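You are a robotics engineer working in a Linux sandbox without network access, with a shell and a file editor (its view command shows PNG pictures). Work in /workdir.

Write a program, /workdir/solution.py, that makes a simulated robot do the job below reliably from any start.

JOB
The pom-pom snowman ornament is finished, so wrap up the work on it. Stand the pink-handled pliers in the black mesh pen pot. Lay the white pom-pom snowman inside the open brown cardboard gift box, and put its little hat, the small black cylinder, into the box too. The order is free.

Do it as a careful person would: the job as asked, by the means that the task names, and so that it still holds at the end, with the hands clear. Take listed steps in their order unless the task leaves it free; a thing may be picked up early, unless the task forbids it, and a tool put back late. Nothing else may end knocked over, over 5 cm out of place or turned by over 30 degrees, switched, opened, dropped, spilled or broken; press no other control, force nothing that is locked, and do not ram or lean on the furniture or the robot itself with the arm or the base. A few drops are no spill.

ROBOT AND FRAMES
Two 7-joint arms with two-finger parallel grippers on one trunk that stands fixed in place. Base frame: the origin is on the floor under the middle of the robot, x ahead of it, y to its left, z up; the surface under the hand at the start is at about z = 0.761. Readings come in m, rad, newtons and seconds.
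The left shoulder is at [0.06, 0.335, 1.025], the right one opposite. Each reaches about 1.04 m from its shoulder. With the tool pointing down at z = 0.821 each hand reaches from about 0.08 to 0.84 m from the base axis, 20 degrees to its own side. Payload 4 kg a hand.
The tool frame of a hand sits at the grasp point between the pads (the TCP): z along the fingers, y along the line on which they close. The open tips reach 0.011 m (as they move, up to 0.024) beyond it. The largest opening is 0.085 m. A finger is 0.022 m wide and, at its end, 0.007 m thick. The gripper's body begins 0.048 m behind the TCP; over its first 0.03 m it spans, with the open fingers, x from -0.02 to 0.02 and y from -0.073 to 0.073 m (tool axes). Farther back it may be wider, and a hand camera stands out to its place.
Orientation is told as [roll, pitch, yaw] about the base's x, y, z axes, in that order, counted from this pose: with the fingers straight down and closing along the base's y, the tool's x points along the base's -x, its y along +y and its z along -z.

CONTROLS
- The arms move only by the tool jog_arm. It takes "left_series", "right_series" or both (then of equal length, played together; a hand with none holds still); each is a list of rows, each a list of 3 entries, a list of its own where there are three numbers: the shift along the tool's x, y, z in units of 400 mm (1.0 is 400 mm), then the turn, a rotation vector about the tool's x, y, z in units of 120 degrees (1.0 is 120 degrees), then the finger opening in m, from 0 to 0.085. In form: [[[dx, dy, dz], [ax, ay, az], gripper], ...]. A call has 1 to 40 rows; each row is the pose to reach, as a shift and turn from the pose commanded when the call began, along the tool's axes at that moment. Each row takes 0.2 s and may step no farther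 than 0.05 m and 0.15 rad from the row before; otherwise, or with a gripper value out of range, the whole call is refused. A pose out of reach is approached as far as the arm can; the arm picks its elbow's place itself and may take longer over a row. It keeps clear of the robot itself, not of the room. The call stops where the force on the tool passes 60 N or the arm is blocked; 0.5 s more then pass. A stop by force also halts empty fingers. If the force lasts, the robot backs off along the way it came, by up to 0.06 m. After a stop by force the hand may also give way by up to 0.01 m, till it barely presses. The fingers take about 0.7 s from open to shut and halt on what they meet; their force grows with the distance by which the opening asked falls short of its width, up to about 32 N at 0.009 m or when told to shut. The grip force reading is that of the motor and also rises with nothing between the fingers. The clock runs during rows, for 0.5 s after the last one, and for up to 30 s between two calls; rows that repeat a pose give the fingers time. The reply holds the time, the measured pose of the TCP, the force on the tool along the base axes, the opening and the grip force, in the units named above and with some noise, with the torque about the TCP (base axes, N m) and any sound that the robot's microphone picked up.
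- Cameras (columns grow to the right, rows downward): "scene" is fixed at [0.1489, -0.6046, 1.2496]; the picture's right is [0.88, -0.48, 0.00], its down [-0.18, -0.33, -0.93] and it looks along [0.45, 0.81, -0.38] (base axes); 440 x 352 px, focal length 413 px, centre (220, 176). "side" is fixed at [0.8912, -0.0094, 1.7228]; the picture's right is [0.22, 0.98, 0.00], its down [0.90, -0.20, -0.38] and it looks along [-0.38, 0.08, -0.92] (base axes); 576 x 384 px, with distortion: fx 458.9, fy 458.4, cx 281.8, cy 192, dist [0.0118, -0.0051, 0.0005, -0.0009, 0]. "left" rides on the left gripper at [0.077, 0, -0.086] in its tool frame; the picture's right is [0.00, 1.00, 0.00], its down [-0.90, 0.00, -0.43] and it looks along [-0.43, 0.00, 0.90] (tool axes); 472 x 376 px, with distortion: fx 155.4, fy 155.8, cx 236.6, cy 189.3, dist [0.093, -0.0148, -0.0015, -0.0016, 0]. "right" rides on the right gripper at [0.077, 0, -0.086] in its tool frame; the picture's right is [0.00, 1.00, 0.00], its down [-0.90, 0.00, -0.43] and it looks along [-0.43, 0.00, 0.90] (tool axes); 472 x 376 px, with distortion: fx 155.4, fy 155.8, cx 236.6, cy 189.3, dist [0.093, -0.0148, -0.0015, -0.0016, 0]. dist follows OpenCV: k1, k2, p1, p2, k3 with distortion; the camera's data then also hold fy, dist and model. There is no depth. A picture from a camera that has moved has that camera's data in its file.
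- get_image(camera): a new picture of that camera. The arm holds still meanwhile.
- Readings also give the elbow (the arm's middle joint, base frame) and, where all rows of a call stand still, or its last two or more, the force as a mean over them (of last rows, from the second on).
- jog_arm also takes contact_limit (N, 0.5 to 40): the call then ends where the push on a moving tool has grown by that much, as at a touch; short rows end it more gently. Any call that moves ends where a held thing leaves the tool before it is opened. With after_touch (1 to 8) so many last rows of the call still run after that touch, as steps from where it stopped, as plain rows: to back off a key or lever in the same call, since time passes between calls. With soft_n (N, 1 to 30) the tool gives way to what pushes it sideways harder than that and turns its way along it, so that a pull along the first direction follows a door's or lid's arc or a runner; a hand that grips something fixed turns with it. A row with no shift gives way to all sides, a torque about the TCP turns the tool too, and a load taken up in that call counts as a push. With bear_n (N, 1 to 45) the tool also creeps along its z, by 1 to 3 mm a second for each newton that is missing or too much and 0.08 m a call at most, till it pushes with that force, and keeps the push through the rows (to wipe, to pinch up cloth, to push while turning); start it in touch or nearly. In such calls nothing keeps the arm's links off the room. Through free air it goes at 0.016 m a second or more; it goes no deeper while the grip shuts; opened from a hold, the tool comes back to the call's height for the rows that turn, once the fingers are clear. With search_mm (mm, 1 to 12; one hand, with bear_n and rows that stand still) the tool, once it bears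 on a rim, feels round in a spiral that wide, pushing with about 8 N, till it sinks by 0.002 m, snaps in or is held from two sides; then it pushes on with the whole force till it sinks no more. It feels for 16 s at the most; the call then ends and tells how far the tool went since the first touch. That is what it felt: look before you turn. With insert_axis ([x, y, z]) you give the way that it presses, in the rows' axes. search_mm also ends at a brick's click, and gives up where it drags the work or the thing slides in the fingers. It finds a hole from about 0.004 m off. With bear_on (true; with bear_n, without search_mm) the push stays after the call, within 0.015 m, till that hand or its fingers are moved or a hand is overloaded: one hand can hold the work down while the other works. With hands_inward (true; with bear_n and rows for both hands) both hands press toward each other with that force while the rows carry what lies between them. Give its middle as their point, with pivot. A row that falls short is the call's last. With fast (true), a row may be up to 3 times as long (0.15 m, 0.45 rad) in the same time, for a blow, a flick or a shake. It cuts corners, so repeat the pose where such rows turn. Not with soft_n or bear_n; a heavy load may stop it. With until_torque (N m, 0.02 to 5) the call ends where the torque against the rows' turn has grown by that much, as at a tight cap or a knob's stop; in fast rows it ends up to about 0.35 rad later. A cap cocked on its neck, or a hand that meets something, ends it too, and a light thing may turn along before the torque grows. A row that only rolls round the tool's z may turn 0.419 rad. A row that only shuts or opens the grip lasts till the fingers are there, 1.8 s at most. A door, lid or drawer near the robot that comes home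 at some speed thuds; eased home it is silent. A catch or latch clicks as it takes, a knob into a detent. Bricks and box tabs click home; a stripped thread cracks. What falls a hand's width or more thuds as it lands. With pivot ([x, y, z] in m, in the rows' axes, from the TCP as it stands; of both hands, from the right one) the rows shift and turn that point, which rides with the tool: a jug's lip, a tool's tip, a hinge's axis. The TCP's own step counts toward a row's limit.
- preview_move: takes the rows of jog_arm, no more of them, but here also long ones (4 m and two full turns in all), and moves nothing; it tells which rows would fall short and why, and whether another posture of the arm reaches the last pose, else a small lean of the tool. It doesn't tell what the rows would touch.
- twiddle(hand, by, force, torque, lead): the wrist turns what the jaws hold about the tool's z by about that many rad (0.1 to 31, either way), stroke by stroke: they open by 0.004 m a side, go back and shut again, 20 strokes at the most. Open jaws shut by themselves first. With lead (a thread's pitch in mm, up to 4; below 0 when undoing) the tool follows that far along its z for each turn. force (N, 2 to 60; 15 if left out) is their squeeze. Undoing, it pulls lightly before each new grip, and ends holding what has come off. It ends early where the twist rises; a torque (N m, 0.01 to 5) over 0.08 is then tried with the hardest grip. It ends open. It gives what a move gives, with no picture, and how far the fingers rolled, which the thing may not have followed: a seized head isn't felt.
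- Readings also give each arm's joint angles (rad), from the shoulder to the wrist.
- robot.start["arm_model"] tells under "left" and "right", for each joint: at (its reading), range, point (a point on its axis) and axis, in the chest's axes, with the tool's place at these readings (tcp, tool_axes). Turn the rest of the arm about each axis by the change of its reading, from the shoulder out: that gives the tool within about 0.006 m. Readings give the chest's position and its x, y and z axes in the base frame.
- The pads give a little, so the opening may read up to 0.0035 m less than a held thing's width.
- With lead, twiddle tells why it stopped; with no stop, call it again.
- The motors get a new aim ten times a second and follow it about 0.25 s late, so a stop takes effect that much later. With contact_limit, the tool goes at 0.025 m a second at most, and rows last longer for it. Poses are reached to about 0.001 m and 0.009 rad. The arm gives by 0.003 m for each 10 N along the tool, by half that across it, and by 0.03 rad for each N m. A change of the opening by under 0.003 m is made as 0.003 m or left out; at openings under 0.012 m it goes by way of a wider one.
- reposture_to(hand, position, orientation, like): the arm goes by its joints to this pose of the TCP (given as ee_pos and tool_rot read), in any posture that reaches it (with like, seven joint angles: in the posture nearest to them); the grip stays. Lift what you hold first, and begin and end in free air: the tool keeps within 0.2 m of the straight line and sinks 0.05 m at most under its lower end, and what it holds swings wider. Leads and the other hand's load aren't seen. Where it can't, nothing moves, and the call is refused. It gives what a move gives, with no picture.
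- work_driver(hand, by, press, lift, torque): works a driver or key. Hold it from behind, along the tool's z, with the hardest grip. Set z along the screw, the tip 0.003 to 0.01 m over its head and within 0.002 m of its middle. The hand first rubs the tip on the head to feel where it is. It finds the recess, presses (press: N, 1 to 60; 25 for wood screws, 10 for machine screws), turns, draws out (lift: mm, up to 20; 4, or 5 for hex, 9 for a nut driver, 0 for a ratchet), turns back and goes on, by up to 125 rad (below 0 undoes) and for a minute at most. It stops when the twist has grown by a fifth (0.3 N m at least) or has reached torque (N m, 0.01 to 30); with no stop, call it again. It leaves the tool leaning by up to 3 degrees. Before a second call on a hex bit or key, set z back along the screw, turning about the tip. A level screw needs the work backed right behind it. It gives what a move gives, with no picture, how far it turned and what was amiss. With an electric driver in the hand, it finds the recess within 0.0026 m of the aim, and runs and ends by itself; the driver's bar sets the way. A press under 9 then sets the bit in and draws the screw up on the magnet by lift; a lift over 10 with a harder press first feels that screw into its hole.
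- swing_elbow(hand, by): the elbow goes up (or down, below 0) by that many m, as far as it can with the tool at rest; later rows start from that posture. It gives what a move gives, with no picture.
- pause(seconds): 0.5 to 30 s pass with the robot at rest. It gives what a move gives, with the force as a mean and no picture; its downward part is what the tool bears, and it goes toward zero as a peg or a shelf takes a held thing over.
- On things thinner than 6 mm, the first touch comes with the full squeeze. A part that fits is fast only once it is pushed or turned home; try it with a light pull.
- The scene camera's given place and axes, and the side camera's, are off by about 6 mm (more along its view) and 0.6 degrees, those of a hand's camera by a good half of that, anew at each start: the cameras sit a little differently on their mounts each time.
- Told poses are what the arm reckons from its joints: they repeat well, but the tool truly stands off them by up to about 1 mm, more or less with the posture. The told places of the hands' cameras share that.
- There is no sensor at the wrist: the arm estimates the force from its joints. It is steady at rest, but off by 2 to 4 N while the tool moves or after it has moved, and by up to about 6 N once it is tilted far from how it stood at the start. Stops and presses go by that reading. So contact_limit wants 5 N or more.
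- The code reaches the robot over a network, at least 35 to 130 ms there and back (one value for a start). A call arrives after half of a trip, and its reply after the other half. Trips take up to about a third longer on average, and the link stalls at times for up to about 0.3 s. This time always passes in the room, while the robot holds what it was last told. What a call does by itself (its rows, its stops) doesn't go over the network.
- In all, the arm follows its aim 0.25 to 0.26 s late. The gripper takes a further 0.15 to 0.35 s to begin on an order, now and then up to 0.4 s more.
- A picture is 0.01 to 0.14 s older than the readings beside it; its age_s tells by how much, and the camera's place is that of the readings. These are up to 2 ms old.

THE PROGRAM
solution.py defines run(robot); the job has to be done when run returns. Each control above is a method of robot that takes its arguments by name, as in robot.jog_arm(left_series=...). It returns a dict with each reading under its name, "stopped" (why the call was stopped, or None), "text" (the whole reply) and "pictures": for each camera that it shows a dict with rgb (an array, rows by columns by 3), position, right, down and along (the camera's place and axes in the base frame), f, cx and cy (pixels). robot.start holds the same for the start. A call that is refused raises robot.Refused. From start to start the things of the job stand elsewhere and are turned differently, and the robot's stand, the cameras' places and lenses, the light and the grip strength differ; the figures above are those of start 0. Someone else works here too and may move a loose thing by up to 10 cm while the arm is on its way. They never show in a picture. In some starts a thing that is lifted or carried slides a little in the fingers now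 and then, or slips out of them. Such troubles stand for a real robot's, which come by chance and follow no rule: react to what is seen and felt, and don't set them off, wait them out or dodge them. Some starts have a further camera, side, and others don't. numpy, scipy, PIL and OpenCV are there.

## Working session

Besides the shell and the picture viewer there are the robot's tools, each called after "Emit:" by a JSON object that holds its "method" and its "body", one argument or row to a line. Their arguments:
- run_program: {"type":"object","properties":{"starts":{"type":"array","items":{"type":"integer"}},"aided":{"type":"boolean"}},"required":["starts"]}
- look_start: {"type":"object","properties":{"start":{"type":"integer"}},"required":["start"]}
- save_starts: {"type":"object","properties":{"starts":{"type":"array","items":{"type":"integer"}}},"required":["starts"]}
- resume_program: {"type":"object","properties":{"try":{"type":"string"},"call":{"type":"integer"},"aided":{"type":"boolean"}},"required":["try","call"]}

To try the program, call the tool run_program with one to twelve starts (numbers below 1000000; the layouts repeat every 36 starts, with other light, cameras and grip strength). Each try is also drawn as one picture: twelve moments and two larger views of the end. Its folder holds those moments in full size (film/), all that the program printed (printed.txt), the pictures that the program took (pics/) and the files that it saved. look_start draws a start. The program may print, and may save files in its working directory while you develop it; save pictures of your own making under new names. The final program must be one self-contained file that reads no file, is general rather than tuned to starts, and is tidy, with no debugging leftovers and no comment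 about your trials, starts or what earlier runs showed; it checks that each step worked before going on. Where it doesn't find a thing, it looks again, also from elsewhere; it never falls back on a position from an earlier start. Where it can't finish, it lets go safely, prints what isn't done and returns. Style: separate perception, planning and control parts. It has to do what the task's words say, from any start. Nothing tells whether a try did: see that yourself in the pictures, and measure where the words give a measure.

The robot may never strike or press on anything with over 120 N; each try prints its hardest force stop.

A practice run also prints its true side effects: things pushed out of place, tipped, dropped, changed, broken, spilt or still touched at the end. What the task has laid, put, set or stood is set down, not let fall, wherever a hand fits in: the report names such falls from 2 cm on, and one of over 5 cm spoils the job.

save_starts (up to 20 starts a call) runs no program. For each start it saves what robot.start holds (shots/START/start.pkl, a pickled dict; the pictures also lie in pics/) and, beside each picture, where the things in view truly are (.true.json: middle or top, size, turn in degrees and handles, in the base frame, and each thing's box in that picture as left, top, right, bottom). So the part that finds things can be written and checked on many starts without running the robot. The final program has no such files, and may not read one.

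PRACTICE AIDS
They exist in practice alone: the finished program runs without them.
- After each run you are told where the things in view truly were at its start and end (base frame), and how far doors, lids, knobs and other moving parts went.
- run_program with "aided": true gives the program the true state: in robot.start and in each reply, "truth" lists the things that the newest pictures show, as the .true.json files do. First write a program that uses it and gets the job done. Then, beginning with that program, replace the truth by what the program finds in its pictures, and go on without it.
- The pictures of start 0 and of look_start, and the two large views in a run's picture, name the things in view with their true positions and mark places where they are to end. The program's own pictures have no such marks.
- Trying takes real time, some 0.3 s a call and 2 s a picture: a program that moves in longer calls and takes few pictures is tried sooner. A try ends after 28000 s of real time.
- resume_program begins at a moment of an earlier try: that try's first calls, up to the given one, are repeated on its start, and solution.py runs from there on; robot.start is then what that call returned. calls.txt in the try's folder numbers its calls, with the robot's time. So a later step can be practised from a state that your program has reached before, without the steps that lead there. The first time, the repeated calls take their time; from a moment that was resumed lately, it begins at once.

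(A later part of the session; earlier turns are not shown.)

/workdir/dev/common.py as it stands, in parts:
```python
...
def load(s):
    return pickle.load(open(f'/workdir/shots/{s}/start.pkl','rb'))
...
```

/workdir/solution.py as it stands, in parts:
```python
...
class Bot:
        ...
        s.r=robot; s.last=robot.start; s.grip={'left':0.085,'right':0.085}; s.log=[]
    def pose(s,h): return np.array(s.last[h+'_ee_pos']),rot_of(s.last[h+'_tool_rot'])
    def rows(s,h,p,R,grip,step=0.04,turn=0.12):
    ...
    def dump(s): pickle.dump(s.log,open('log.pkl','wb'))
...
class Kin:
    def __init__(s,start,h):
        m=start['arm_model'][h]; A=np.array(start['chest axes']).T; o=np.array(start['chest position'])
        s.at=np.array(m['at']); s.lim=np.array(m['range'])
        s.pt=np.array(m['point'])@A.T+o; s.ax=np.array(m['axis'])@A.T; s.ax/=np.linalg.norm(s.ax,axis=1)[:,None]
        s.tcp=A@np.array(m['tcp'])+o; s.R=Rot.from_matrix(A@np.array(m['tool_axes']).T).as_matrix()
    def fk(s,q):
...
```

```bash
mkdir -p /workdir/src; cd /workdir/src; cat > 00_head.py <<'E'
"""Wrap up the snowman ornament: hat and snowman into the gift box, pliers into the pen pot.

Parts: geometry (frames, shapes, kinematics), perception (pictures to poses),
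planning (poses to grasps and set-downs), control (motions) and the job itself.
All poses are 4 x 4 matrices in the base frame, lengths in m, angles in rad.
"""
import itertools
import warnings
from dataclasses import dataclass

import cv2
import numpy as np
from scipy import ndimage, optimize
from scipy.spatial.transform import Rotation

E
cat > 10_geometry.py <<'E'
# ======================================================================================
# Geometry
# ======================================================================================

TABLE_Z = 0.761
SIDES = {"left": 1, "right": -1}
UP = np.array([0.0, 0.0, 1.0])
DEG = np.pi / 180

BOX_SIZE = np.array([0.125, 0.085, 0.070])      # frame: middle of the underside, x lengthwise
BOX_WALL, BOX_FLOOR = 0.003, 0.004
POT_RADIUS, POT_HEIGHT, POT_FLOOR = 0.040, 0.098, 0.004     # frame: middle of the underside
HAT_RADIUS, HAT_HEIGHT = 0.0125, 0.022          # frame: its middle
BALL_CENTRES = np.array([[0, 0, 0], [0.046, 0, -0.004]])    # snowman: body, head
BALL_RADII = np.array([0.0265, 0.021])
FLUFF = 0.003                                   # loose yarn around each ball
PLIERS_THICKNESS = 0.011                        # frame: tip of the jaws, handles along -x


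def frame(position=(0, 0, 0), rotation=np.eye(3)):
    pose = np.eye(4)
    pose[:3, :3], pose[:3, 3] = rotation, position
    return pose


def carry(pose, points):
    """Points of a frame, expressed in its parent; pose may be a stack of poses."""
    moved = np.asarray(points) @ np.swapaxes(pose[..., :3, :3], -1, -2)
    return moved + (pose[:3, 3] if pose.ndim == 2 else pose[:, None, :3, 3])


def shifted(pose, shift):
    return frame(pose[:3, 3] + shift, pose[:3, :3])


def turn(vector):
    return Rotation.from_rotvec(vector).as_matrix()


def turn_vector(rotation):
    return Rotation.from_matrix(rotation).as_rotvec()


def level(angle):
    """The horizontal unit vector with this heading."""
    return np.array([np.cos(angle), np.sin(angle), 0.0])


def heading(vector):
    return np.arctan2(vector[..., 1], vector[..., 0])


def wrap(angle):
    return (angle + np.pi) % (2 * np.pi) - np.pi


def lean(angle, toward):
    """The turn that swings a downward axis by an angle toward a heading."""
    return turn(angle * level(toward - np.pi / 2))


def hand_down(camera_heading):
    """Tool axes with the fingers straight down and the camera on the side of that heading."""
    return turn(camera_heading * UP) @ np.diag([1.0, -1.0, -1.0])


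def gap_between(a, b):
    """Distance and angle between two poses."""
    return (np.linalg.norm(a[:3, 3] - b[:3, 3]),
            np.linalg.norm(turn_vector(a[:3, :3].T @ b[:3, :3])))


def cuboid(xs, ys, zs):
    return np.array(list(itertools.product(xs, ys, zs)), float)


def circle(radius, z=0.0, count=24):
    angles = np.linspace(0, 2 * np.pi, count, endpoint=False)
    return np.c_[radius * np.cos(angles), radius * np.sin(angles), np.full(count, z)]


def cylinder(radius, bottom, top, count=24):
    return np.r_[circle(radius, bottom, count), circle(radius, top, count)]


def sphere(radius, count=120):
    z = np.linspace(-1, 1, count)
    angles = np.arange(count) * np.pi * (3 - np.sqrt(5))
    return radius * np.c_[np.sqrt(1 - z * z) * np.cos(angles), np.sqrt(1 - z * z) * np.sin(angles), z]


def tip_reach(opening):
    """How far the fingertips stand beyond the TCP; they move on an arc."""
    return np.sqrt(0.0575 ** 2 - (opening / 2 - 0.0055) ** 2) - 0.033


def finger_sections(opening):
    """The links of one finger and half of the palm: (half width in x, outline in tool y, z)."""
    pad = np.array([opening / 2, tip_reach(opening)])
    elbow, crank = pad + [0.026, -0.051], np.array([0.062, pad[1] - 0.098])
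    knuckle, root = pad + [0.008, -0.044], np.array([0.013, -0.077])
    across = np.array([0.006, 0.0])
    return [
        (0.011, pad + [[0, 0], [0.008, 0], [0.0145, -0.012], [0.0145, -0.040], [0, -0.040]]),
        (0.0135, pad + [[0, -0.040], [0.0145, -0.039], [0.027, -0.043], [0.032, -0.051], [0, -0.051]]),
        (0.0135, np.array([elbow - across, elbow + across, crank + across, crank - across])),
        (0.0195, np.array([knuckle + [0, 0.005], knuckle + across, root + across, root - across,
                           knuckle - across])),
        (0.020, np.array([[0, -0.048], [0.024, -0.048], [0.042, -0.080], [0, -0.080]])),
    ]


def gripper_parts(opening):
    """Convex parts of fingers and palm in the tool frame."""
    return [np.array([[x, side * y, z] for x in (-half, half) for y, z in outline])
            for side in (1, -1) for half, outline in finger_sections(opening)]


WRIST_PARTS = [cylinder(0.043, -0.140, -0.080, 12), cylinder(0.047, -0.350, -0.140, 12),
               cuboid((0.035, 0.105), (-0.025, 0.025), (-0.125, -0.075))]


def hand_points(opening, spacing=0.005):
    """Points on the outside of the whole hand in the tool frame."""
    points = []
    for half, outline in finger_sections(opening):
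        for a, b in zip(outline, np.roll(outline, -1, axis=0)):
            count = int(np.ceil(np.linalg.norm(b - a) / spacing))
            for y, z in np.linspace(a, b, count, endpoint=False):
                points.append(cuboid((-half, 0, half), (-y, y), (z,)))
    points += [circle(0.040 if z > -0.14 else 0.047, z, 12) for z in np.arange(-0.09, -0.36, -0.03)]
    points.append(cuboid(np.linspace(0.06, 0.105, 4), (-0.025, 0, 0.025), (-0.125, -0.075)))
    return np.concatenate(points)


class Kinematics:
    """One arm's joints, from the model that the robot tells at the start."""

    STRETCH = 0.728     # farthest comfortable distance from the shoulder to the wrist

    def __init__(self, start, side):
        model = start["arm_model"][side]
        chest = frame(start["chest position"], np.array(start["chest axes"]).T)
        self.rest, self.limits = np.array(model["at"]), np.array(model["range"])
        self.points = carry(chest, model["point"])
        self.axes = np.array(model["axis"]) @ chest[:3, :3].T
        self.axes /= np.linalg.norm(self.axes, axis=1, keepdims=True)
        tool_axes = Rotation.from_matrix(np.array(model["tool_axes"]).T).as_matrix()
        self.tool = chest @ frame(model["tcp"], tool_axes)
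        self.shoulder = self.points[1]
        self.hand_length = (self.tool[:3, 3] - self.points[5]) @ self.tool[:3, 2]
        self.spin = self.axes[0, 2]

    def chain(self, joints):
        """The tool pose, and each joint's point and axis."""
        rotation, shift = np.eye(3), np.zeros(3)
        points, axes = np.empty((7, 3)), np.empty((7, 3))
        for i, step in enumerate(turn(self.axes * (joints - self.rest)[:, None])):
            points[i], axes[i] = rotation @ self.points[i] + shift, rotation @ self.axes[i]
            rotation = rotation @ step
            shift = points[i] - rotation @ self.points[i]
        return frame(shift, rotation) @ self.tool, points, axes

    def wrist(self, poses):
        """The wrist's place as seen from the shoulder."""
        return poses[..., :3, 3] - self.hand_length * poses[..., :3, 2] - self.shoulder

    def stretch(self, poses):
        return np.linalg.norm(self.wrist(poses), axis=-1)

    def roll(self, poses):
        """About how far the last joint is turned from the middle of its range."""
        normal = np.cross(UP, self.wrist(poses))
        return np.arctan2(np.sum(poses[..., :3, 0] * normal, axis=-1),
                          -np.sum(poses[..., :3, 1] * normal, axis=-1))

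    def solve(self, pose):
        """Joint angles with the elbow up that put the tool at a pose, or None."""
        if self.stretch(pose) > self.STRETCH + 0.004:
            return None
        wrist = self.wrist(pose)
        bend = 2 * np.arccos(min(np.linalg.norm(wrist) / 0.735, 0.99))
        raised = np.arctan2(np.hypot(wrist[0], wrist[1]), wrist[2]) - 0.43 * bend
        pointing = np.arctan2(pose[:3, 2] @ level(heading(wrist)), pose[2, 2]) % (2 * np.pi)
        joints = np.array([self.spin * heading(wrist), raised, 0, bend, 0, pointing - raised - bend,
                           self.spin * self.roll(pose)])
        for _ in range(60):
            tool, points, axes = self.chain(joints)
            error = np.r_[pose[:3, 3] - tool[:3, 3], 0.3 * turn_vector(pose[:3, :3] @ tool[:3, :3].T)]
            if np.linalg.norm(error) < 5e-4:
                return joints
            jacobian = np.r_[np.cross(axes, tool[:3, 3] - points).T, 0.3 * axes.T]
            step = jacobian.T @ np.linalg.solve(jacobian @ jacobian.T + 1e-4 * np.eye(6), error)
            joints = np.clip(joints + step * min(1, 0.3 / np.abs(step).max()),
                             self.limits[:, 0] + 0.08, self.limits[:, 1] - 0.08)
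        return None


def tool_pose(readings, side):
    rotation = Rotation.from_euler("xyz", readings[side + "_tool_rot"]).as_matrix()
    return frame(readings[side + "_ee_pos"], rotation @ hand_down(np.pi))


E
cat > 40_control.py <<'E'
# ======================================================================================
# Control
# ======================================================================================

class Setback(Exception):
    """A step did not go as planned; the scene has to be looked at anew."""


class Rig:
    """The robot, its two arms and its latest readings."""

    def __init__(self, robot):
        self.robot, self.readings = robot, robot.start
        self.arms = {side: Arm(self, side) for side in SIDES}
        self.fixed_cameras = [name for name in robot.start["pictures"] if name not in SIDES]

    def call(self, control, **arguments):
        try:
            reply = getattr(self.robot, control)(**arguments)
        except self.robot.Refused as refusal:
            raise Setback(f"{control} was refused ({refusal})") from refusal
        if "left_ee_pos" in reply:
            self.readings = reply
        return reply

    def picture(self, camera):
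        return self.call("get_image", camera=camera)["pictures"][camera]


class Arm:
    """Motions of one arm and its gripper."""

    ROWS_A_CALL = 40
    TOUCH_FORCE = 6.0

    def __init__(self, rig, side):
        self.rig, self.side = rig, side
        self.model = Kinematics(rig.readings, side)
        self.opening = 0.085

    def read(self, name):
        return self.rig.readings[f"{self.side}_{name}"]

    @property
    def pose(self):
        return tool_pose(self.rig.readings, self.side)

    def _series(self, path):
        inverse = np.linalg.inv(self.pose)
        steps = [inverse @ pose for pose in path]
        return {self.side + "_series": [
            [(step[:3, 3] / 0.4).tolist(), (turn_vector(step[:3, :3]) / (120 * DEG)).tolist(),
             float(self.opening)] for step in steps]}

    def _follow(self, path, **options):
        """Runs along closely spaced poses; tells why it stopped early, if it did."""
        while path:
            here = self.pose
            leg = list(itertools.takewhile(lambda pose: gap_between(here, pose)[1] < 3.0,
                                           path[:self.ROWS_A_CALL]))
            if not leg:
                return "the hand is far from its path"
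            stopped = self.rig.call("jog_arm", **self._series(leg), **options)["stopped"]
            if stopped:
                return stopped
            path = path[len(leg):]
        return None

    def _line(self, goal, step):
        start = self.pose
        distance, angle = gap_between(start, goal)
        swing = turn_vector(start[:3, :3].T @ goal[:3, :3])
        count = int(max(1, np.ceil(distance / step), np.ceil(angle / (3 * step))))
        return [frame(start[:3, 3] + t * (goal[:3, 3] - start[:3, 3]), start[:3, :3] @ turn(t * swing))
                for t in np.arange(1, count + 1) / count]

    def _arc(self, goal, joints, step):
        """The way on which all joints turn evenly, kept from sagging under the straight line."""
        start, now = self.pose, np.array(self.read("joint angles"))
        shares = np.linspace(0, 1, 201)
        poses = [self.model.chain(now + t * (joints - now))[0] for t in shares]
        first, last = start[:3, 3] - poses[0][:3, 3], goal[:3, 3] - poses[-1][:3, 3]
        for t, pose in zip(shares, poses):
            pose[:3, 3] += first + t * (last - first)
            pose[2, 3] = max(pose[2, 3], min(start[2, 3], goal[2, 3]))
        gaps = np.array([gap_between(a, b) for a, b in zip(poses, poses[1:])])
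        progress = np.cumsum(np.maximum(gaps[:, 0] / step, gaps[:, 1] / (3 * step)))
        marks = np.linspace(0, progress[-1], int(np.ceil(progress[-1])) + 1)[1:-1]
        return [poses[i] for i in np.searchsorted(progress, marks) + 1] + [goal]

    def near(self, goal, distance=0.006, angle=2 * DEG):
        off, turned = gap_between(self.pose, goal)
        return off < distance and turned < angle

    def move(self, goal, step=0.03):
        """A straight move through free air."""
        stopped = self._follow(self._line(goal, step))
        if stopped or not self.near(goal):
            raise Setback(f"the {self.side} hand did not get through ({stopped or 'out of reach'})")

    def feel(self, goal):
        """A slow straight move that ends at a touch; tells how far short of the goal it ended."""
        self._follow(self._line(goal, 0.02), contact_limit=self.TOUCH_FORCE)
        return gap_between(self.pose, goal)[0]

    def travel(self, goal, step=0.04):
        """A long move through free air, to the arm's usual posture for the goal."""
        joints = self.model.solve(goal)
        if joints is None:
            raise Setback(f"the {self.side} arm cannot reach its goal")
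        stopped = self._follow(self._arc(goal, joints, step))
        if stopped or not self.near(goal):
            raise Setback(f"the {self.side} hand did not get through ({stopped or 'out of reach'})")

    def grip(self, opening):
        self.opening = opening
        self._follow([self.pose])


E
cat > ../dev/hooks.py <<'E'

# ---- development only ----
import pickle as _pk
_LOG=[]
_TRUTH={}
def _note(reply):
    for t in reply.get('truth') or []:
        if 'top' in t and t['name']=='gift box': continue
        n=t['name']
        if n=='pipe cleaner': continue
        _TRUTH[n]={k:v for k,v in t.items() if k!='box'}
_call=Rig.call
def _logged(self,control,**a):
    r=_call(self,control,**a); _note(r)
    if control=='get_image':
        p=dict(r['pictures'][a['camera']])
        _LOG.append(dict(cam=a['camera'],pic=p,readings={k:v for k,v in self.readings.items() if k not in('pictures','truth','text','arm_model')},truth=dict(_TRUTH),tag=getattr(self,'tag','')))
    elif control in('jog_arm','reposture_to'):
        h=a.get('hand') or ('left' if 'left_series' in a else 'right')
        with open('calls.log','a') as f:
            print(r['t'],control,h,len(a.get(h+'_series',[])),'G' if 'contact_limit' in a else '',r[h+'_ee_pos'],r[h+'_tool_rot'],'q',r[h+'_joint angles'],'F',r[h+'_ft_force'],'w',r[h+'_grip_width'],r[h+'_grasp_force'],r['stopped'] or '',[l for l in r['text'].split('\n') if 'sound' in l or 'heard' in l or 'short' in l] or '',file=f)
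    return r
Rig.call=_logged
_run=run
def run(robot):
    _note(robot.start)
    try: _run(robot)
    finally: _pk.dump(dict(start=robot.start,log=_LOG),open('log.pkl','wb'))
E
cat > ../dev/collect.py <<'E'
def survey_poses(model, side, centre):
    s=SIDES[side]
    az=heading(centre-model.shoulder)
    def at(az,radius,z,cam,tilt,toward):
        p=model.shoulder*[1,1,0]+radius*level(az)+z*UP
        return frame(p,lean(tilt*DEG,toward)@hand_down(cam))
    v1=at(az+s*15*DEG,0.52,1.05,az-s*90*DEG,15,az-s*45*DEG)
    v2=at(az,0.66,1.02,az,35,az)
    park=frame([0.36,s*0.50,1.10],lean(12*DEG,0)@hand_down(s*110*DEG))
    return v1,v2,park
def run(robot):
    rig=Rig(robot)
    P=lambda n: np.array(_TRUTH[n]['centre'])
    centre=np.mean([P(n) for n in('gift box','pen pot','cutting pliers','toy hat crown') if n in _TRUTH],axis=0)
    order=['right','left'] if centre[1]>0.25 else ['left','right']
    idle=rig.arms[order[1]]
    idle.move(shifted(idle.pose,[0,SIDES[idle.side]*max(0,0.38-SIDES[idle.side]*idle.pose[1,3]),0]),0.04)
    for side in order:
        arm=rig.arms[side]
        for k,v in enumerate(survey_poses(arm.model,side,centre)):
            arm.travel(v); rig.tag='survey'; rig.picture(side)
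    for c in rig.fixed_cameras: rig.picture(c)
    rng=np.random.default_rng(int(abs(robot.start['left_ee_pos'][0])*1e4))
    last=None
    for name,op,zs in (('toy hat crown',0.045,(0.93,0.87)),('pom-pom snowman',0.066,(0.95,0.885)),('gift box',0.025,(0.94,0.885)),('cutting pliers',0.068,(0.93,0.88)),('pen pot',0.054,(1.0,))):
        p=P(name)
        side=min(SIDES,key=lambda s:np.linalg.norm(p-rig.arms[s].model.shoulder))
        if last and last!=side:
            a=rig.arms[last]; a.travel(survey_poses(a.model,last,centre)[2])
        last=side; arm=rig.arms[side]; arm.opening=op
        az=heading(p-arm.model.shoulder); cam=az+rng.uniform(-2,2)
        if name=='pen pot': cam=az; p=p-0.13*level(az)
        for k,z in enumerate(zs):
            for tilt in range(0,80,5):
                g=frame([p[0],p[1],z],lean(tilt*DEG,az)@hand_down(cam))
                if k==0 and name!='pen pot': g=shifted(g,-0.05*level(az)+0.05*level(az+1.57))
                if arm.model.stretch(g)<0.72: break
            arm.travel(g); rig.tag=name+str(k); rig.picture(side)
        arm.travel(shifted(arm.pose,0.04*UP-0.03*level(az)))
E
cd ..; cat src/00_head.py src/10_geometry.py src/40_control.py dev/collect.py dev/hooks.py > solution.py
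cd dev; python3 -c "
import sys; sys.path.insert(0,'..')
from solution import *
from common import load
d=load(0)
for side in SIDES:
    m=Kinematics(d,side); print(m.hand_length,m.shoulder,m.spin)
    for c in ([0.65,0,0],[0.5,0.5,0]):
        for v in survey_poses(m,side,np.array(c)): print(side,v[:3,3].round(2),m.solve(v) if m.solve(v) is None else m.solve(v).round(2),m.roll(v).round(2))
    g=frame([0.95,0.1*SIDES[side],0.89],lean(75*DEG,0)@hand_down(0)); print(m.solve(g))
print(len(hand_points(0.05)))
"
```

```text
0.30950014798198044 [0.05996708 0.335588   1.0247    ] -1.0
left [0.56 0.2  1.05] [ 0.05  0.43 -0.08  1.33 -0.22  1.29  2.02] -1.96
left [0.63 0.01 1.02] [ 0.5   0.47 -0.01  1.51 -0.01  0.55  0.02] 0.0
left [0.36 0.5  1.1 ] [-0.61 -0.05  0.02  1.76 -0.13  1.27 -1.26] 1.32
left [0.48 0.64 1.05] [-0.82  0.44 -0.08  1.31 -0.22  1.3   2.02] -1.96
left [0.68 0.57 1.02] [-0.38  0.48 -0.01  1.49 -0.01  0.55  0.02] -0.0
left [0.36 0.5  1.1 ] [-0.61 -0.05  0.02  1.76 -0.13  1.27 -1.26] 1.32
[ 0.57288235  1.24393087  0.47749152  1.07301021 -0.70566241 -0.36699704
  0.11642057]
0.30950000369000197 [ 0.05883294 -0.3351118   1.0247    ] 1.0
right [ 0.56 -0.2   1.05] [ 0.05  0.43 -0.08  1.33 -0.22  1.29  2.02] 1.96
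right [ 0.63 -0.01  1.02] [ 0.5   0.47 -0.01  1.51 -0.01  0.55  0.01] -0.0
right [ 0.36 -0.5   1.1 ] [-0.61 -0.05  0.02  1.76 -0.13  1.27 -1.26] -1.32
right [0.41 0.05 1.05] [ 0.62  0.42 -0.08  1.34 -0.22  1.29  2.02] 1.96
right [0.37 0.25 1.02] [ 1.08  0.47 -0.    1.52 -0.    0.54  0.01] 0.0
right [ 0.36 -0.5   1.1 ] [-0.61 -0.05  0.02  1.76 -0.13  1.27 -1.26] -1.32
[ 0.57228298  1.24400415  0.47687905  1.07321817 -0.70340486 -0.3674147
  0.11491109]
900
```

```bash
cd /workdir && ls -la . src dev runs && cat src/00_head.py src/10_geometry.py
```

```text
.:
total 56
drwxr-xr-x  9 agent agent  4096 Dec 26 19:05 .
drwxr-xr-x 22 root  root   4096 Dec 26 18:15 ..
drwxr-xr-x  2 agent agent  4096 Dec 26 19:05 dev
drwxr-xr-x  2 agent agent  4096 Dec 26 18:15 pics
drwxr-xr-x  6 agent agent  4096 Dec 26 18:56 runs
drwxr-xr-x 38 agent agent  4096 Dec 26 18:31 shots
-rw-r--r--  1 agent agent 17539 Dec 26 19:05 solution.py
drwxr-xr-x  2 agent agent  4096 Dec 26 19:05 src
drwxr-xr-x  3 agent agent  4096 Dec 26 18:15 start0
drwxr-xr-x  2 agent agent  4096 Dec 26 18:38 view

dev:
total 24
drwxr-xr-x 2 agent agent 4096 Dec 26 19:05 .
drwxr-xr-x 9 agent agent 4096 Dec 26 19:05 ..
-rw-r--r-- 1 agent agent 3775 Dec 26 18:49 base.py
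-rw-r--r-- 1 agent agent 2146 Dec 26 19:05 collect.py
-rw-r--r-- 1 agent agent 1948 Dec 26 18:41 common.py
-rw-r--r-- 1 agent agent 1322 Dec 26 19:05 hooks.py

runs:
total 24
drwxr-xr-x 6 agent agent 4096 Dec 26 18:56 .
drwxr-xr-x 9 agent agent 4096 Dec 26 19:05 ..
drwxr-xr-x 4 agent agent 4096 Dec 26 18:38 003_start0
drwxr-xr-x 4 agent agent 4096 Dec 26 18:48 004_start0
drwxr-xr-x 4 agent agent 4096 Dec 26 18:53 005_start0
drwxr-xr-x 4 agent agent 4096 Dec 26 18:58 006_start24

src:
total 32
drwxr-xr-x 2 agent agent 4096 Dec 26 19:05 .
drwxr-xr-x 9 agent agent 4096 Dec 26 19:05 ..
-rw-r--r-- 1 agent agent  513 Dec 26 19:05 00_head.py
-rw-r--r-- 1 agent agent 8573 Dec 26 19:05 10_geometry.py
-rw-r--r-- 1 agent agent 4985 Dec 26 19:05 40_control.py
"""Wrap up the snowman ornament: hat and snowman into the gift box, pliers into the pen pot.

Parts: geometry (frames, shapes, kinematics), perception (pictures to poses),
planning (poses to grasps and set-downs), control (motions) and the job itself.
All poses are 4 x 4 matrices in the base frame, lengths in m, angles in rad.
"""
import itertools
import warnings
from dataclasses import dataclass

import cv2
import numpy as np
from scipy import ndimage, optimize
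from scipy.spatial.transform import Rotation

# ======================================================================================
# Geometry
# ======================================================================================

TABLE_Z = 0.761
SIDES = {"left": 1, "right": -1}
UP = np.array([0.0, 0.0, 1.0])
DEG = np.pi / 180

BOX_SIZE = np.array([0.125, 0.085, 0.070])      # frame: middle of the underside, x lengthwise
BOX_WALL, BOX_FLOOR = 0.003, 0.004
POT_RADIUS, POT_HEIGHT, POT_FLOOR = 0.040, 0.098, 0.004     # frame: middle of the underside
HAT_RADIUS, HAT_HEIGHT = 0.0125, 0.022          # frame: its middle
BALL_CENTRES = np.array([[0, 0, 0], [0.046, 0, -0.004]])    # snowman: body, head
BALL_RADII = np.array([0.0265, 0.021])
FLUFF = 0.003                                   # loose yarn around each ball
PLIERS_THICKNESS = 0.011                        # frame: tip of the jaws, handles along -x


def frame(position=(0, 0, 0), rotation=np.eye(3)):
    pose = np.eye(4)
    pose[:3, :3], pose[:3, 3] = rotation, position
    return pose


def carry(pose, points):
    """Points of a frame, expressed in its parent; pose may be a stack of poses."""
    moved = np.asarray(points) @ np.swapaxes(pose[..., :3, :3], -1, -2)
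    return moved + (pose[:3, 3] if pose.ndim == 2 else pose[:, None, :3, 3])


def shifted(pose, shift):
    return frame(pose[:3, 3] + shift, pose[:3, :3])


def turn(vector):
    return Rotation.from_rotvec(vector).as_matrix()


def turn_vector(rotation):
    return Rotation.from_matrix(rotation).as_rotvec()


def level(angle):
    """The horizontal unit vector with this heading."""
    return np.array([np.cos(angle), np.sin(angle), 0.0])


def heading(vector):
    return np.arctan2(vector[..., 1], vector[..., 0])


def wrap(angle):
    return (angle + np.pi) % (2 * np.pi) - np.pi


def lean(angle, toward):
    """The turn that swings a downward axis by an angle toward a heading."""
    return turn(angle * level(toward - np.pi / 2))


def hand_down(camera_heading):
    """Tool axes with the fingers straight down and the camera on the side of that heading."""
    return turn(camera_heading * UP) @ np.diag([1.0, -1.0, -1.0])


def gap_between(a, b):
    """Distance and angle between two poses."""
    return (np.linalg.norm(a[:3, 3] - b[:3, 3]),
            np.linalg.norm(turn_vector(a[:3, :3].T @ b[:3, :3])))


def cuboid(xs, ys, zs):
    return np.array(list(itertools.product(xs, ys, zs)), float)


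def circle(radius, z=0.0, count=24):
    angles = np.linspace(0, 2 * np.pi, count, endpoint=False)
    return np.c_[radius * np.cos(angles), radius * np.sin(angles), np.full(count, z)]


def cylinder(radius, bottom, top, count=24):
    return np.r_[circle(radius, bottom, count), circle(radius, top, count)]


def sphere(radius, count=120):
    z = np.linspace(-1, 1, count)
    angles = np.arange(count) * np.pi * (3 - np.sqrt(5))
    return radius * np.c_[np.sqrt(1 - z * z) * np.cos(angles), np.sqrt(1 - z * z) * np.sin(angles), z]


def tip_reach(opening):
    """How far the fingertips stand beyond the TCP; they move on an arc."""
    return np.sqrt(0.0575 ** 2 - (opening / 2 - 0.0055) ** 2) - 0.033


def finger_sections(opening):
    """The links of one finger and half of the palm: (half width in x, outline in tool y, z)."""
    pad = np.array([opening / 2, tip_reach(opening)])
    elbow, crank = pad + [0.026, -0.051], np.array([0.062, pad[1] - 0.098])
    knuckle, root = pad + [0.008, -0.044], np.array([0.013, -0.077])
    across = np.array([0.006, 0.0])
    return [
        (0.011, pad + [[0, 0], [0.008, 0], [0.0145, -0.012], [0.0145, -0.040], [0, -0.040]]),
        (0.0135, pad + [[0, -0.040], [0.0145, -0.039], [0.027, -0.043], [0.032, -0.051], [0, -0.051]]),
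        (0.0135, np.array([elbow - across, elbow + across, crank + across, crank - across])),
        (0.0195, np.array([knuckle + [0, 0.005], knuckle + across, root + across, root - across,
                           knuckle - across])),
        (0.020, np.array([[0, -0.048], [0.024, -0.048], [0.042, -0.080], [0, -0.080]])),
    ]


def gripper_parts(opening):
    """Convex parts of fingers and palm in the tool frame."""
    return [np.array([[x, side * y, z] for x in (-half, half) for y, z in outline])
            for side in (1, -1) for half, outline in finger_sections(opening)]


WRIST_PARTS = [cylinder(0.043, -0.140, -0.080, 12), cylinder(0.047, -0.350, -0.140, 12),
               cuboid((0.035, 0.105), (-0.025, 0.025), (-0.125, -0.075))]


def hand_points(opening, spacing=0.005):
    """Points on the outside of the whole hand in the tool frame."""
    points = []
    for half, outline in finger_sections(opening):
        for a, b in zip(outline, np.roll(outline, -1, axis=0)):
            count = int(np.ceil(np.linalg.norm(b - a) / spacing))
            for y, z in np.linspace(a, b, count, endpoint=False):
                points.append(cuboid((-half, 0, half), (-y, y), (z,)))
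    points += [circle(0.040 if z > -0.14 else 0.047, z, 12) for z in np.arange(-0.09, -0.36, -0.03)]
    points.append(cuboid(np.linspace(0.06, 0.105, 4), (-0.025, 0, 0.025), (-0.125, -0.075)))
    return np.concatenate(points)


class Kinematics:
    """One arm's joints, from the model that the robot tells at the start."""

    STRETCH = 0.728     # farthest comfortable distance from the shoulder to the wrist

    def __init__(self, start, side):
        model = start["arm_model"][side]
        chest = frame(start["chest position"], np.array(start["chest axes"]).T)
        self.rest, self.limits = np.array(model["at"]), np.array(model["range"])
        self.points = carry(chest, model["point"])
        self.axes = np.array(model["axis"]) @ chest[:3, :3].T
        self.axes /= np.linalg.norm(self.axes, axis=1, keepdims=True)
        tool_axes = Rotation.from_matrix(np.array(model["tool_axes"]).T).as_matrix()
        self.tool = chest @ frame(model["tcp"], tool_axes)
        self.shoulder = self.points[1]
        self.hand_length = (self.tool[:3, 3] - self.points[5]) @ self.tool[:3, 2]
        self.spin = self.axes[0, 2]

    def chain(self, joints):
        """The tool pose, and each joint's point and axis."""
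        rotation, shift = np.eye(3), np.zeros(3)
        points, axes = np.empty((7, 3)), np.empty((7, 3))
        for i, step in enumerate(turn(self.axes * (joints - self.rest)[:, None])):
            points[i], axes[i] = rotation @ self.points[i] + shift, rotation @ self.axes[i]
            rotation = rotation @ step
            shift = points[i] - rotation @ self.points[i]
        return frame(shift, rotation) @ self.tool, points, axes

    def wrist(self, poses):
        """The wrist's place as seen from the shoulder."""
        return poses[..., :3, 3] - self.hand_length * poses[..., :3, 2] - self.shoulder

    def stretch(self, poses):
        return np.linalg.norm(self.wrist(poses), axis=-1)

    def roll(self, poses):
        """About how far the last joint is turned from the middle of its range."""
        normal = np.cross(UP, self.wrist(poses))
        return np.arctan2(np.sum(poses[..., :3, 0] * normal, axis=-1),
                          -np.sum(poses[..., :3, 1] * normal, axis=-1))

    def solve(self, pose):
        """Joint angles with the elbow up that put the tool at a pose, or None."""
        if self.stretch(pose) > self.STRETCH + 0.004:
            return None
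        wrist = self.wrist(pose)
        bend = 2 * np.arccos(min(np.linalg.norm(wrist) / 0.735, 0.99))
        raised = np.arctan2(np.hypot(wrist[0], wrist[1]), wrist[2]) - 0.43 * bend
        pointing = np.arctan2(pose[:3, 2] @ level(heading(wrist)), pose[2, 2]) % (2 * np.pi)
        joints = np.array([self.spin * heading(wrist), raised, 0, bend, 0, pointing - raised - bend,
                           self.spin * self.roll(pose)])
        for _ in range(60):
            tool, points, axes = self.chain(joints)
            error = np.r_[pose[:3, 3] - tool[:3, 3], 0.3 * turn_vector(pose[:3, :3] @ tool[:3, :3].T)]
            if np.linalg.norm(error) < 5e-4:
                return joints
            jacobian = np.r_[np.cross(axes, tool[:3, 3] - points).T, 0.3 * axes.T]
            step = jacobian.T @ np.linalg.solve(jacobian @ jacobian.T + 1e-4 * np.eye(6), error)
            joints = np.clip(joints + step * min(1, 0.3 / np.abs(step).max()),
                             self.limits[:, 0] + 0.08, self.limits[:, 1] - 0.08)
        return None


def tool_pose(readings, side):
    rotation = Rotation.from_euler("xyz", readings[side + "_tool_rot"]).as_matrix()
    return frame(readings[side + "_ee_pos"], rotation @ hand_down(np.pi))
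```

```bash
cd /workdir && cat src/40_control.py dev/collect.py dev/hooks.py dev/common.py
```

```text
# ======================================================================================
# Control
# ======================================================================================

class Setback(Exception):
    """A step did not go as planned; the scene has to be looked at anew."""


class Rig:
    """The robot, its two arms and its latest readings."""

    def __init__(self, robot):
        self.robot, self.readings = robot, robot.start
        self.arms = {side: Arm(self, side) for side in SIDES}
        self.fixed_cameras = [name for name in robot.start["pictures"] if name not in SIDES]

    def call(self, control, **arguments):
        try:
            reply = getattr(self.robot, control)(**arguments)
        except self.robot.Refused as refusal:
            raise Setback(f"{control} was refused ({refusal})") from refusal
        if "left_ee_pos" in reply:
            self.readings = reply
        return reply

    def picture(self, camera):
        return self.call("get_image", camera=camera)["pictures"][camera]


class Arm:
    """Motions of one arm and its gripper."""

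    ROWS_A_CALL = 40
    TOUCH_FORCE = 6.0

    def __init__(self, rig, side):
        self.rig, self.side = rig, side
        self.model = Kinematics(rig.readings, side)
        self.opening = 0.085

    def read(self, name):
        return self.rig.readings[f"{self.side}_{name}"]

    @property
    def pose(self):
        return tool_pose(self.rig.readings, self.side)

    def _series(self, path):
        inverse = np.linalg.inv(self.pose)
        steps = [inverse @ pose for pose in path]
        return {self.side + "_series": [
            [(step[:3, 3] / 0.4).tolist(), (turn_vector(step[:3, :3]) / (120 * DEG)).tolist(),
             float(self.opening)] for step in steps]}

    def _follow(self, path, **options):
        """Runs along closely spaced poses; tells why it stopped early, if it did."""
        while path:
            here = self.pose
            leg = list(itertools.takewhile(lambda pose: gap_between(here, pose)[1] < 3.0,
                                           path[:self.ROWS_A_CALL]))
            if not leg:
                return "the hand is far from its path"
            stopped = self.rig.call("jog_arm", **self._series(leg), **options)["stopped"]
            if stopped:
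                return stopped
            path = path[len(leg):]
        return None

    def _line(self, goal, step):
        start = self.pose
        distance, angle = gap_between(start, goal)
        swing = turn_vector(start[:3, :3].T @ goal[:3, :3])
        count = int(max(1, np.ceil(distance / step), np.ceil(angle / (3 * step))))
        return [frame(start[:3, 3] + t * (goal[:3, 3] - start[:3, 3]), start[:3, :3] @ turn(t * swing))
                for t in np.arange(1, count + 1) / count]

    def _arc(self, goal, joints, step):
        """The way on which all joints turn evenly, kept from sagging under the straight line."""
        start, now = self.pose, np.array(self.read("joint angles"))
        shares = np.linspace(0, 1, 201)
        poses = [self.model.chain(now + t * (joints - now))[0] for t in shares]
        first, last = start[:3, 3] - poses[0][:3, 3], goal[:3, 3] - poses[-1][:3, 3]
        for t, pose in zip(shares, poses):
            pose[:3, 3] += first + t * (last - first)
            pose[2, 3] = max(pose[2, 3], min(start[2, 3], goal[2, 3]))
        gaps = np.array([gap_between(a, b) for a, b in zip(poses, poses[1:])])
        progress = np.cumsum(np.maximum(gaps[:, 0] / step, gaps[:, 1] / (3 * step)))
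        marks = np.linspace(0, progress[-1], int(np.ceil(progress[-1])) + 1)[1:-1]
        return [poses[i] for i in np.searchsorted(progress, marks) + 1] + [goal]

    def near(self, goal, distance=0.006, angle=2 * DEG):
        off, turned = gap_between(self.pose, goal)
        return off < distance and turned < angle

    def move(self, goal, step=0.03):
        """A straight move through free air."""
        stopped = self._follow(self._line(goal, step))
        if stopped or not self.near(goal):
            raise Setback(f"the {self.side} hand did not get through ({stopped or 'out of reach'})")

    def feel(self, goal):
        """A slow straight move that ends at a touch; tells how far short of the goal it ended."""
        self._follow(self._line(goal, 0.02), contact_limit=self.TOUCH_FORCE)
        return gap_between(self.pose, goal)[0]

    def travel(self, goal, step=0.04):
        """A long move through free air, to the arm's usual posture for the goal."""
        joints = self.model.solve(goal)
        if joints is None:
            raise Setback(f"the {self.side} arm cannot reach its goal")
        stopped = self._follow(self._arc(goal, joints, step))
        if stopped or not self.near(goal):
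            raise Setback(f"the {self.side} hand did not get through ({stopped or 'out of reach'})")

    def grip(self, opening):
        self.opening = opening
        self._follow([self.pose])


def survey_poses(model, side, centre):
    s=SIDES[side]
    az=heading(centre-model.shoulder)
    def at(az,radius,z,cam,tilt,toward):
        p=model.shoulder*[1,1,0]+radius*level(az)+z*UP
        return frame(p,lean(tilt*DEG,toward)@hand_down(cam))
    v1=at(az+s*15*DEG,0.52,1.05,az-s*90*DEG,15,az-s*45*DEG)
    v2=at(az,0.66,1.02,az,35,az)
    park=frame([0.36,s*0.50,1.10],lean(12*DEG,0)@hand_down(s*110*DEG))
    return v1,v2,park
def run(robot):
    rig=Rig(robot)
    P=lambda n: np.array(_TRUTH[n]['centre'])
    centre=np.mean([P(n) for n in('gift box','pen pot','cutting pliers','toy hat crown') if n in _TRUTH],axis=0)
    order=['right','left'] if centre[1]>0.25 else ['left','right']
    idle=rig.arms[order[1]]
    idle.move(shifted(idle.pose,[0,SIDES[idle.side]*max(0,0.38-SIDES[idle.side]*idle.pose[1,3]),0]),0.04)
    for side in order:
        arm=rig.arms[side]
        for k,v in enumerate(survey_poses(arm.model,side,centre)):
            arm.travel(v); rig.tag='survey'; rig.picture(side)
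    for c in rig.fixed_cameras: rig.picture(c)
    rng=np.random.default_rng(int(abs(robot.start['left_ee_pos'][0])*1e4))
    last=None
    for name,op,zs in (('toy hat crown',0.045,(0.93,0.87)),('pom-pom snowman',0.066,(0.95,0.885)),('gift box',0.025,(0.94,0.885)),('cutting pliers',0.068,(0.93,0.88)),('pen pot',0.054,(1.0,))):
        p=P(name)
        side=min(SIDES,key=lambda s:np.linalg.norm(p-rig.arms[s].model.shoulder))
        if last and last!=side:
            a=rig.arms[last]; a.travel(survey_poses(a.model,last,centre)[2])
        last=side; arm=rig.arms[side]; arm.opening=op
        az=heading(p-arm.model.shoulder); cam=az+rng.uniform(-2,2)
        if name=='pen pot': cam=az; p=p-0.13*level(az)
        for k,z in enumerate(zs):
            for tilt in range(0,80,5):
                g=frame([p[0],p[1],z],lean(tilt*DEG,az)@hand_down(cam))
                if k==0 and name!='pen pot': g=shifted(g,-0.05*level(az)+0.05*level(az+1.57))
                if arm.model.stretch(g)<0.72: break
            arm.travel(g); rig.tag=name+str(k); rig.picture(side)
        arm.travel(shifted(arm.pose,0.04*UP-0.03*level(az)))

# ---- development only ----
import pickle as _pk
_LOG=[]
_TRUTH={}
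def _note(reply):
    for t in reply.get('truth') or []:
        if 'top' in t and t['name']=='gift box': continue
        n=t['name']
        if n=='pipe cleaner': continue
        _TRUTH[n]={k:v for k,v in t.items() if k!='box'}
_call=Rig.call
def _logged(self,control,**a):
    r=_call(self,control,**a); _note(r)
    if control=='get_image':
        p=dict(r['pictures'][a['camera']])
        _LOG.append(dict(cam=a['camera'],pic=p,readings={k:v for k,v in self.readings.items() if k not in('pictures','truth','text','arm_model')},truth=dict(_TRUTH),tag=getattr(self,'tag','')))
    elif control in('jog_arm','reposture_to'):
        h=a.get('hand') or ('left' if 'left_series' in a else 'right')
        with open('calls.log','a') as f:
            print(r['t'],control,h,len(a.get(h+'_series',[])),'G' if 'contact_limit' in a else '',r[h+'_ee_pos'],r[h+'_tool_rot'],'q',r[h+'_joint angles'],'F',r[h+'_ft_force'],'w',r[h+'_grip_width'],r[h+'_grasp_force'],r['stopped'] or '',[l for l in r['text'].split('\n') if 'sound' in l or 'heard' in l or 'short' in l] or '',file=f)
    return r
Rig.call=_logged
_run=run
def run(robot):
    _note(robot.start)
    try: _run(robot)
    finally: _pk.dump(dict(start=robot.start,log=_LOG),open('log.pkl','wb'))
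import pickle, json, glob, os, numpy as np, cv2
def load(s):
    return pickle.load(open(f'/workdir/shots/{s}/start.pkl','rb'))
def truth(s):
    out={}
    for f in glob.glob(f'/workdir/shots/{s}/pics/*.true.json'):
        for t in json.load(open(f))['things']:
            n=t['name']
            if n=='gift box' and 'top' in t: n='box floor'
            if n=='pipe cleaner': n=n+str(t['centre'])
            out.setdefault(n,t)
    return out
def save(name,rgb):
    cv2.imwrite('/workdir/view/'+name,np.ascontiguousarray(rgb[...,::-1]))
def tile(ims,cols):
    h=max(i.shape[0] for i in ims); w=max(i.shape[1] for i in ims)
    rows=(len(ims)+cols-1)//cols
    out=np.zeros((rows*h,cols*w,3),np.uint8)
    for k,i in enumerate(ims):
        out[(k//cols)*h:(k//cols)*h+i.shape[0],(k%cols)*w:(k%cols)*w+i.shape[1]]=i
    return out
def label(im,t):
    im=np.ascontiguousarray(im).copy(); cv2.putText(im,str(t),(4,16),0,0.55,(255,255,0),1,cv2.LINE_AA); return im
def project(p,X):
    X=np.asarray(X,float)-p['position']
    z=X@p['along']; x=X@p['right']/z; y=X@p['down']/z
    k1,k2,p1,p2,k3=p.get('dist',np.zeros(5))
    r2=x*x+y*y; g=1+k1*r2+k2*r2**2+k3*r2**3
    xd=x*g+2*p1*x*y+p2*(r2+2*x*x); yd=y*g+p1*(r2+2*y*y)+2*p2*x*y
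    return np.stack([p['cx']+p['f']*xd,p['cy']+p.get('fy',p['f'])*yd],-1)
def ortho(p,c,ex,ey,half,res,grid=0.01):
    a=np.arange(-half[0],half[0],res); b=np.arange(-half[1],half[1],res)
    X=np.array(c)+a[None,:,None]*np.array(ex)+b[:,None,None]*np.array(ey)
    uv=project(p,X).astype(np.float32)
    im=cv2.remap(p['rgb'],uv[...,0],uv[...,1],cv2.INTER_CUBIC)
    if grid:
        o=im.copy()
        for k in range(-30,31):
            u=int(round((k*grid+half[0])/res)); v=int(round((k*grid+half[1])/res))
            col=(0,0,255) if k==0 else (0,160,255)
            cv2.line(o,(u,0),(u,im.shape[0]),col,1); cv2.line(o,(0,v),(im.shape[1],v),col,1)
        im=cv2.addWeighted(im,0.7,o,0.3,0)
    return im
```

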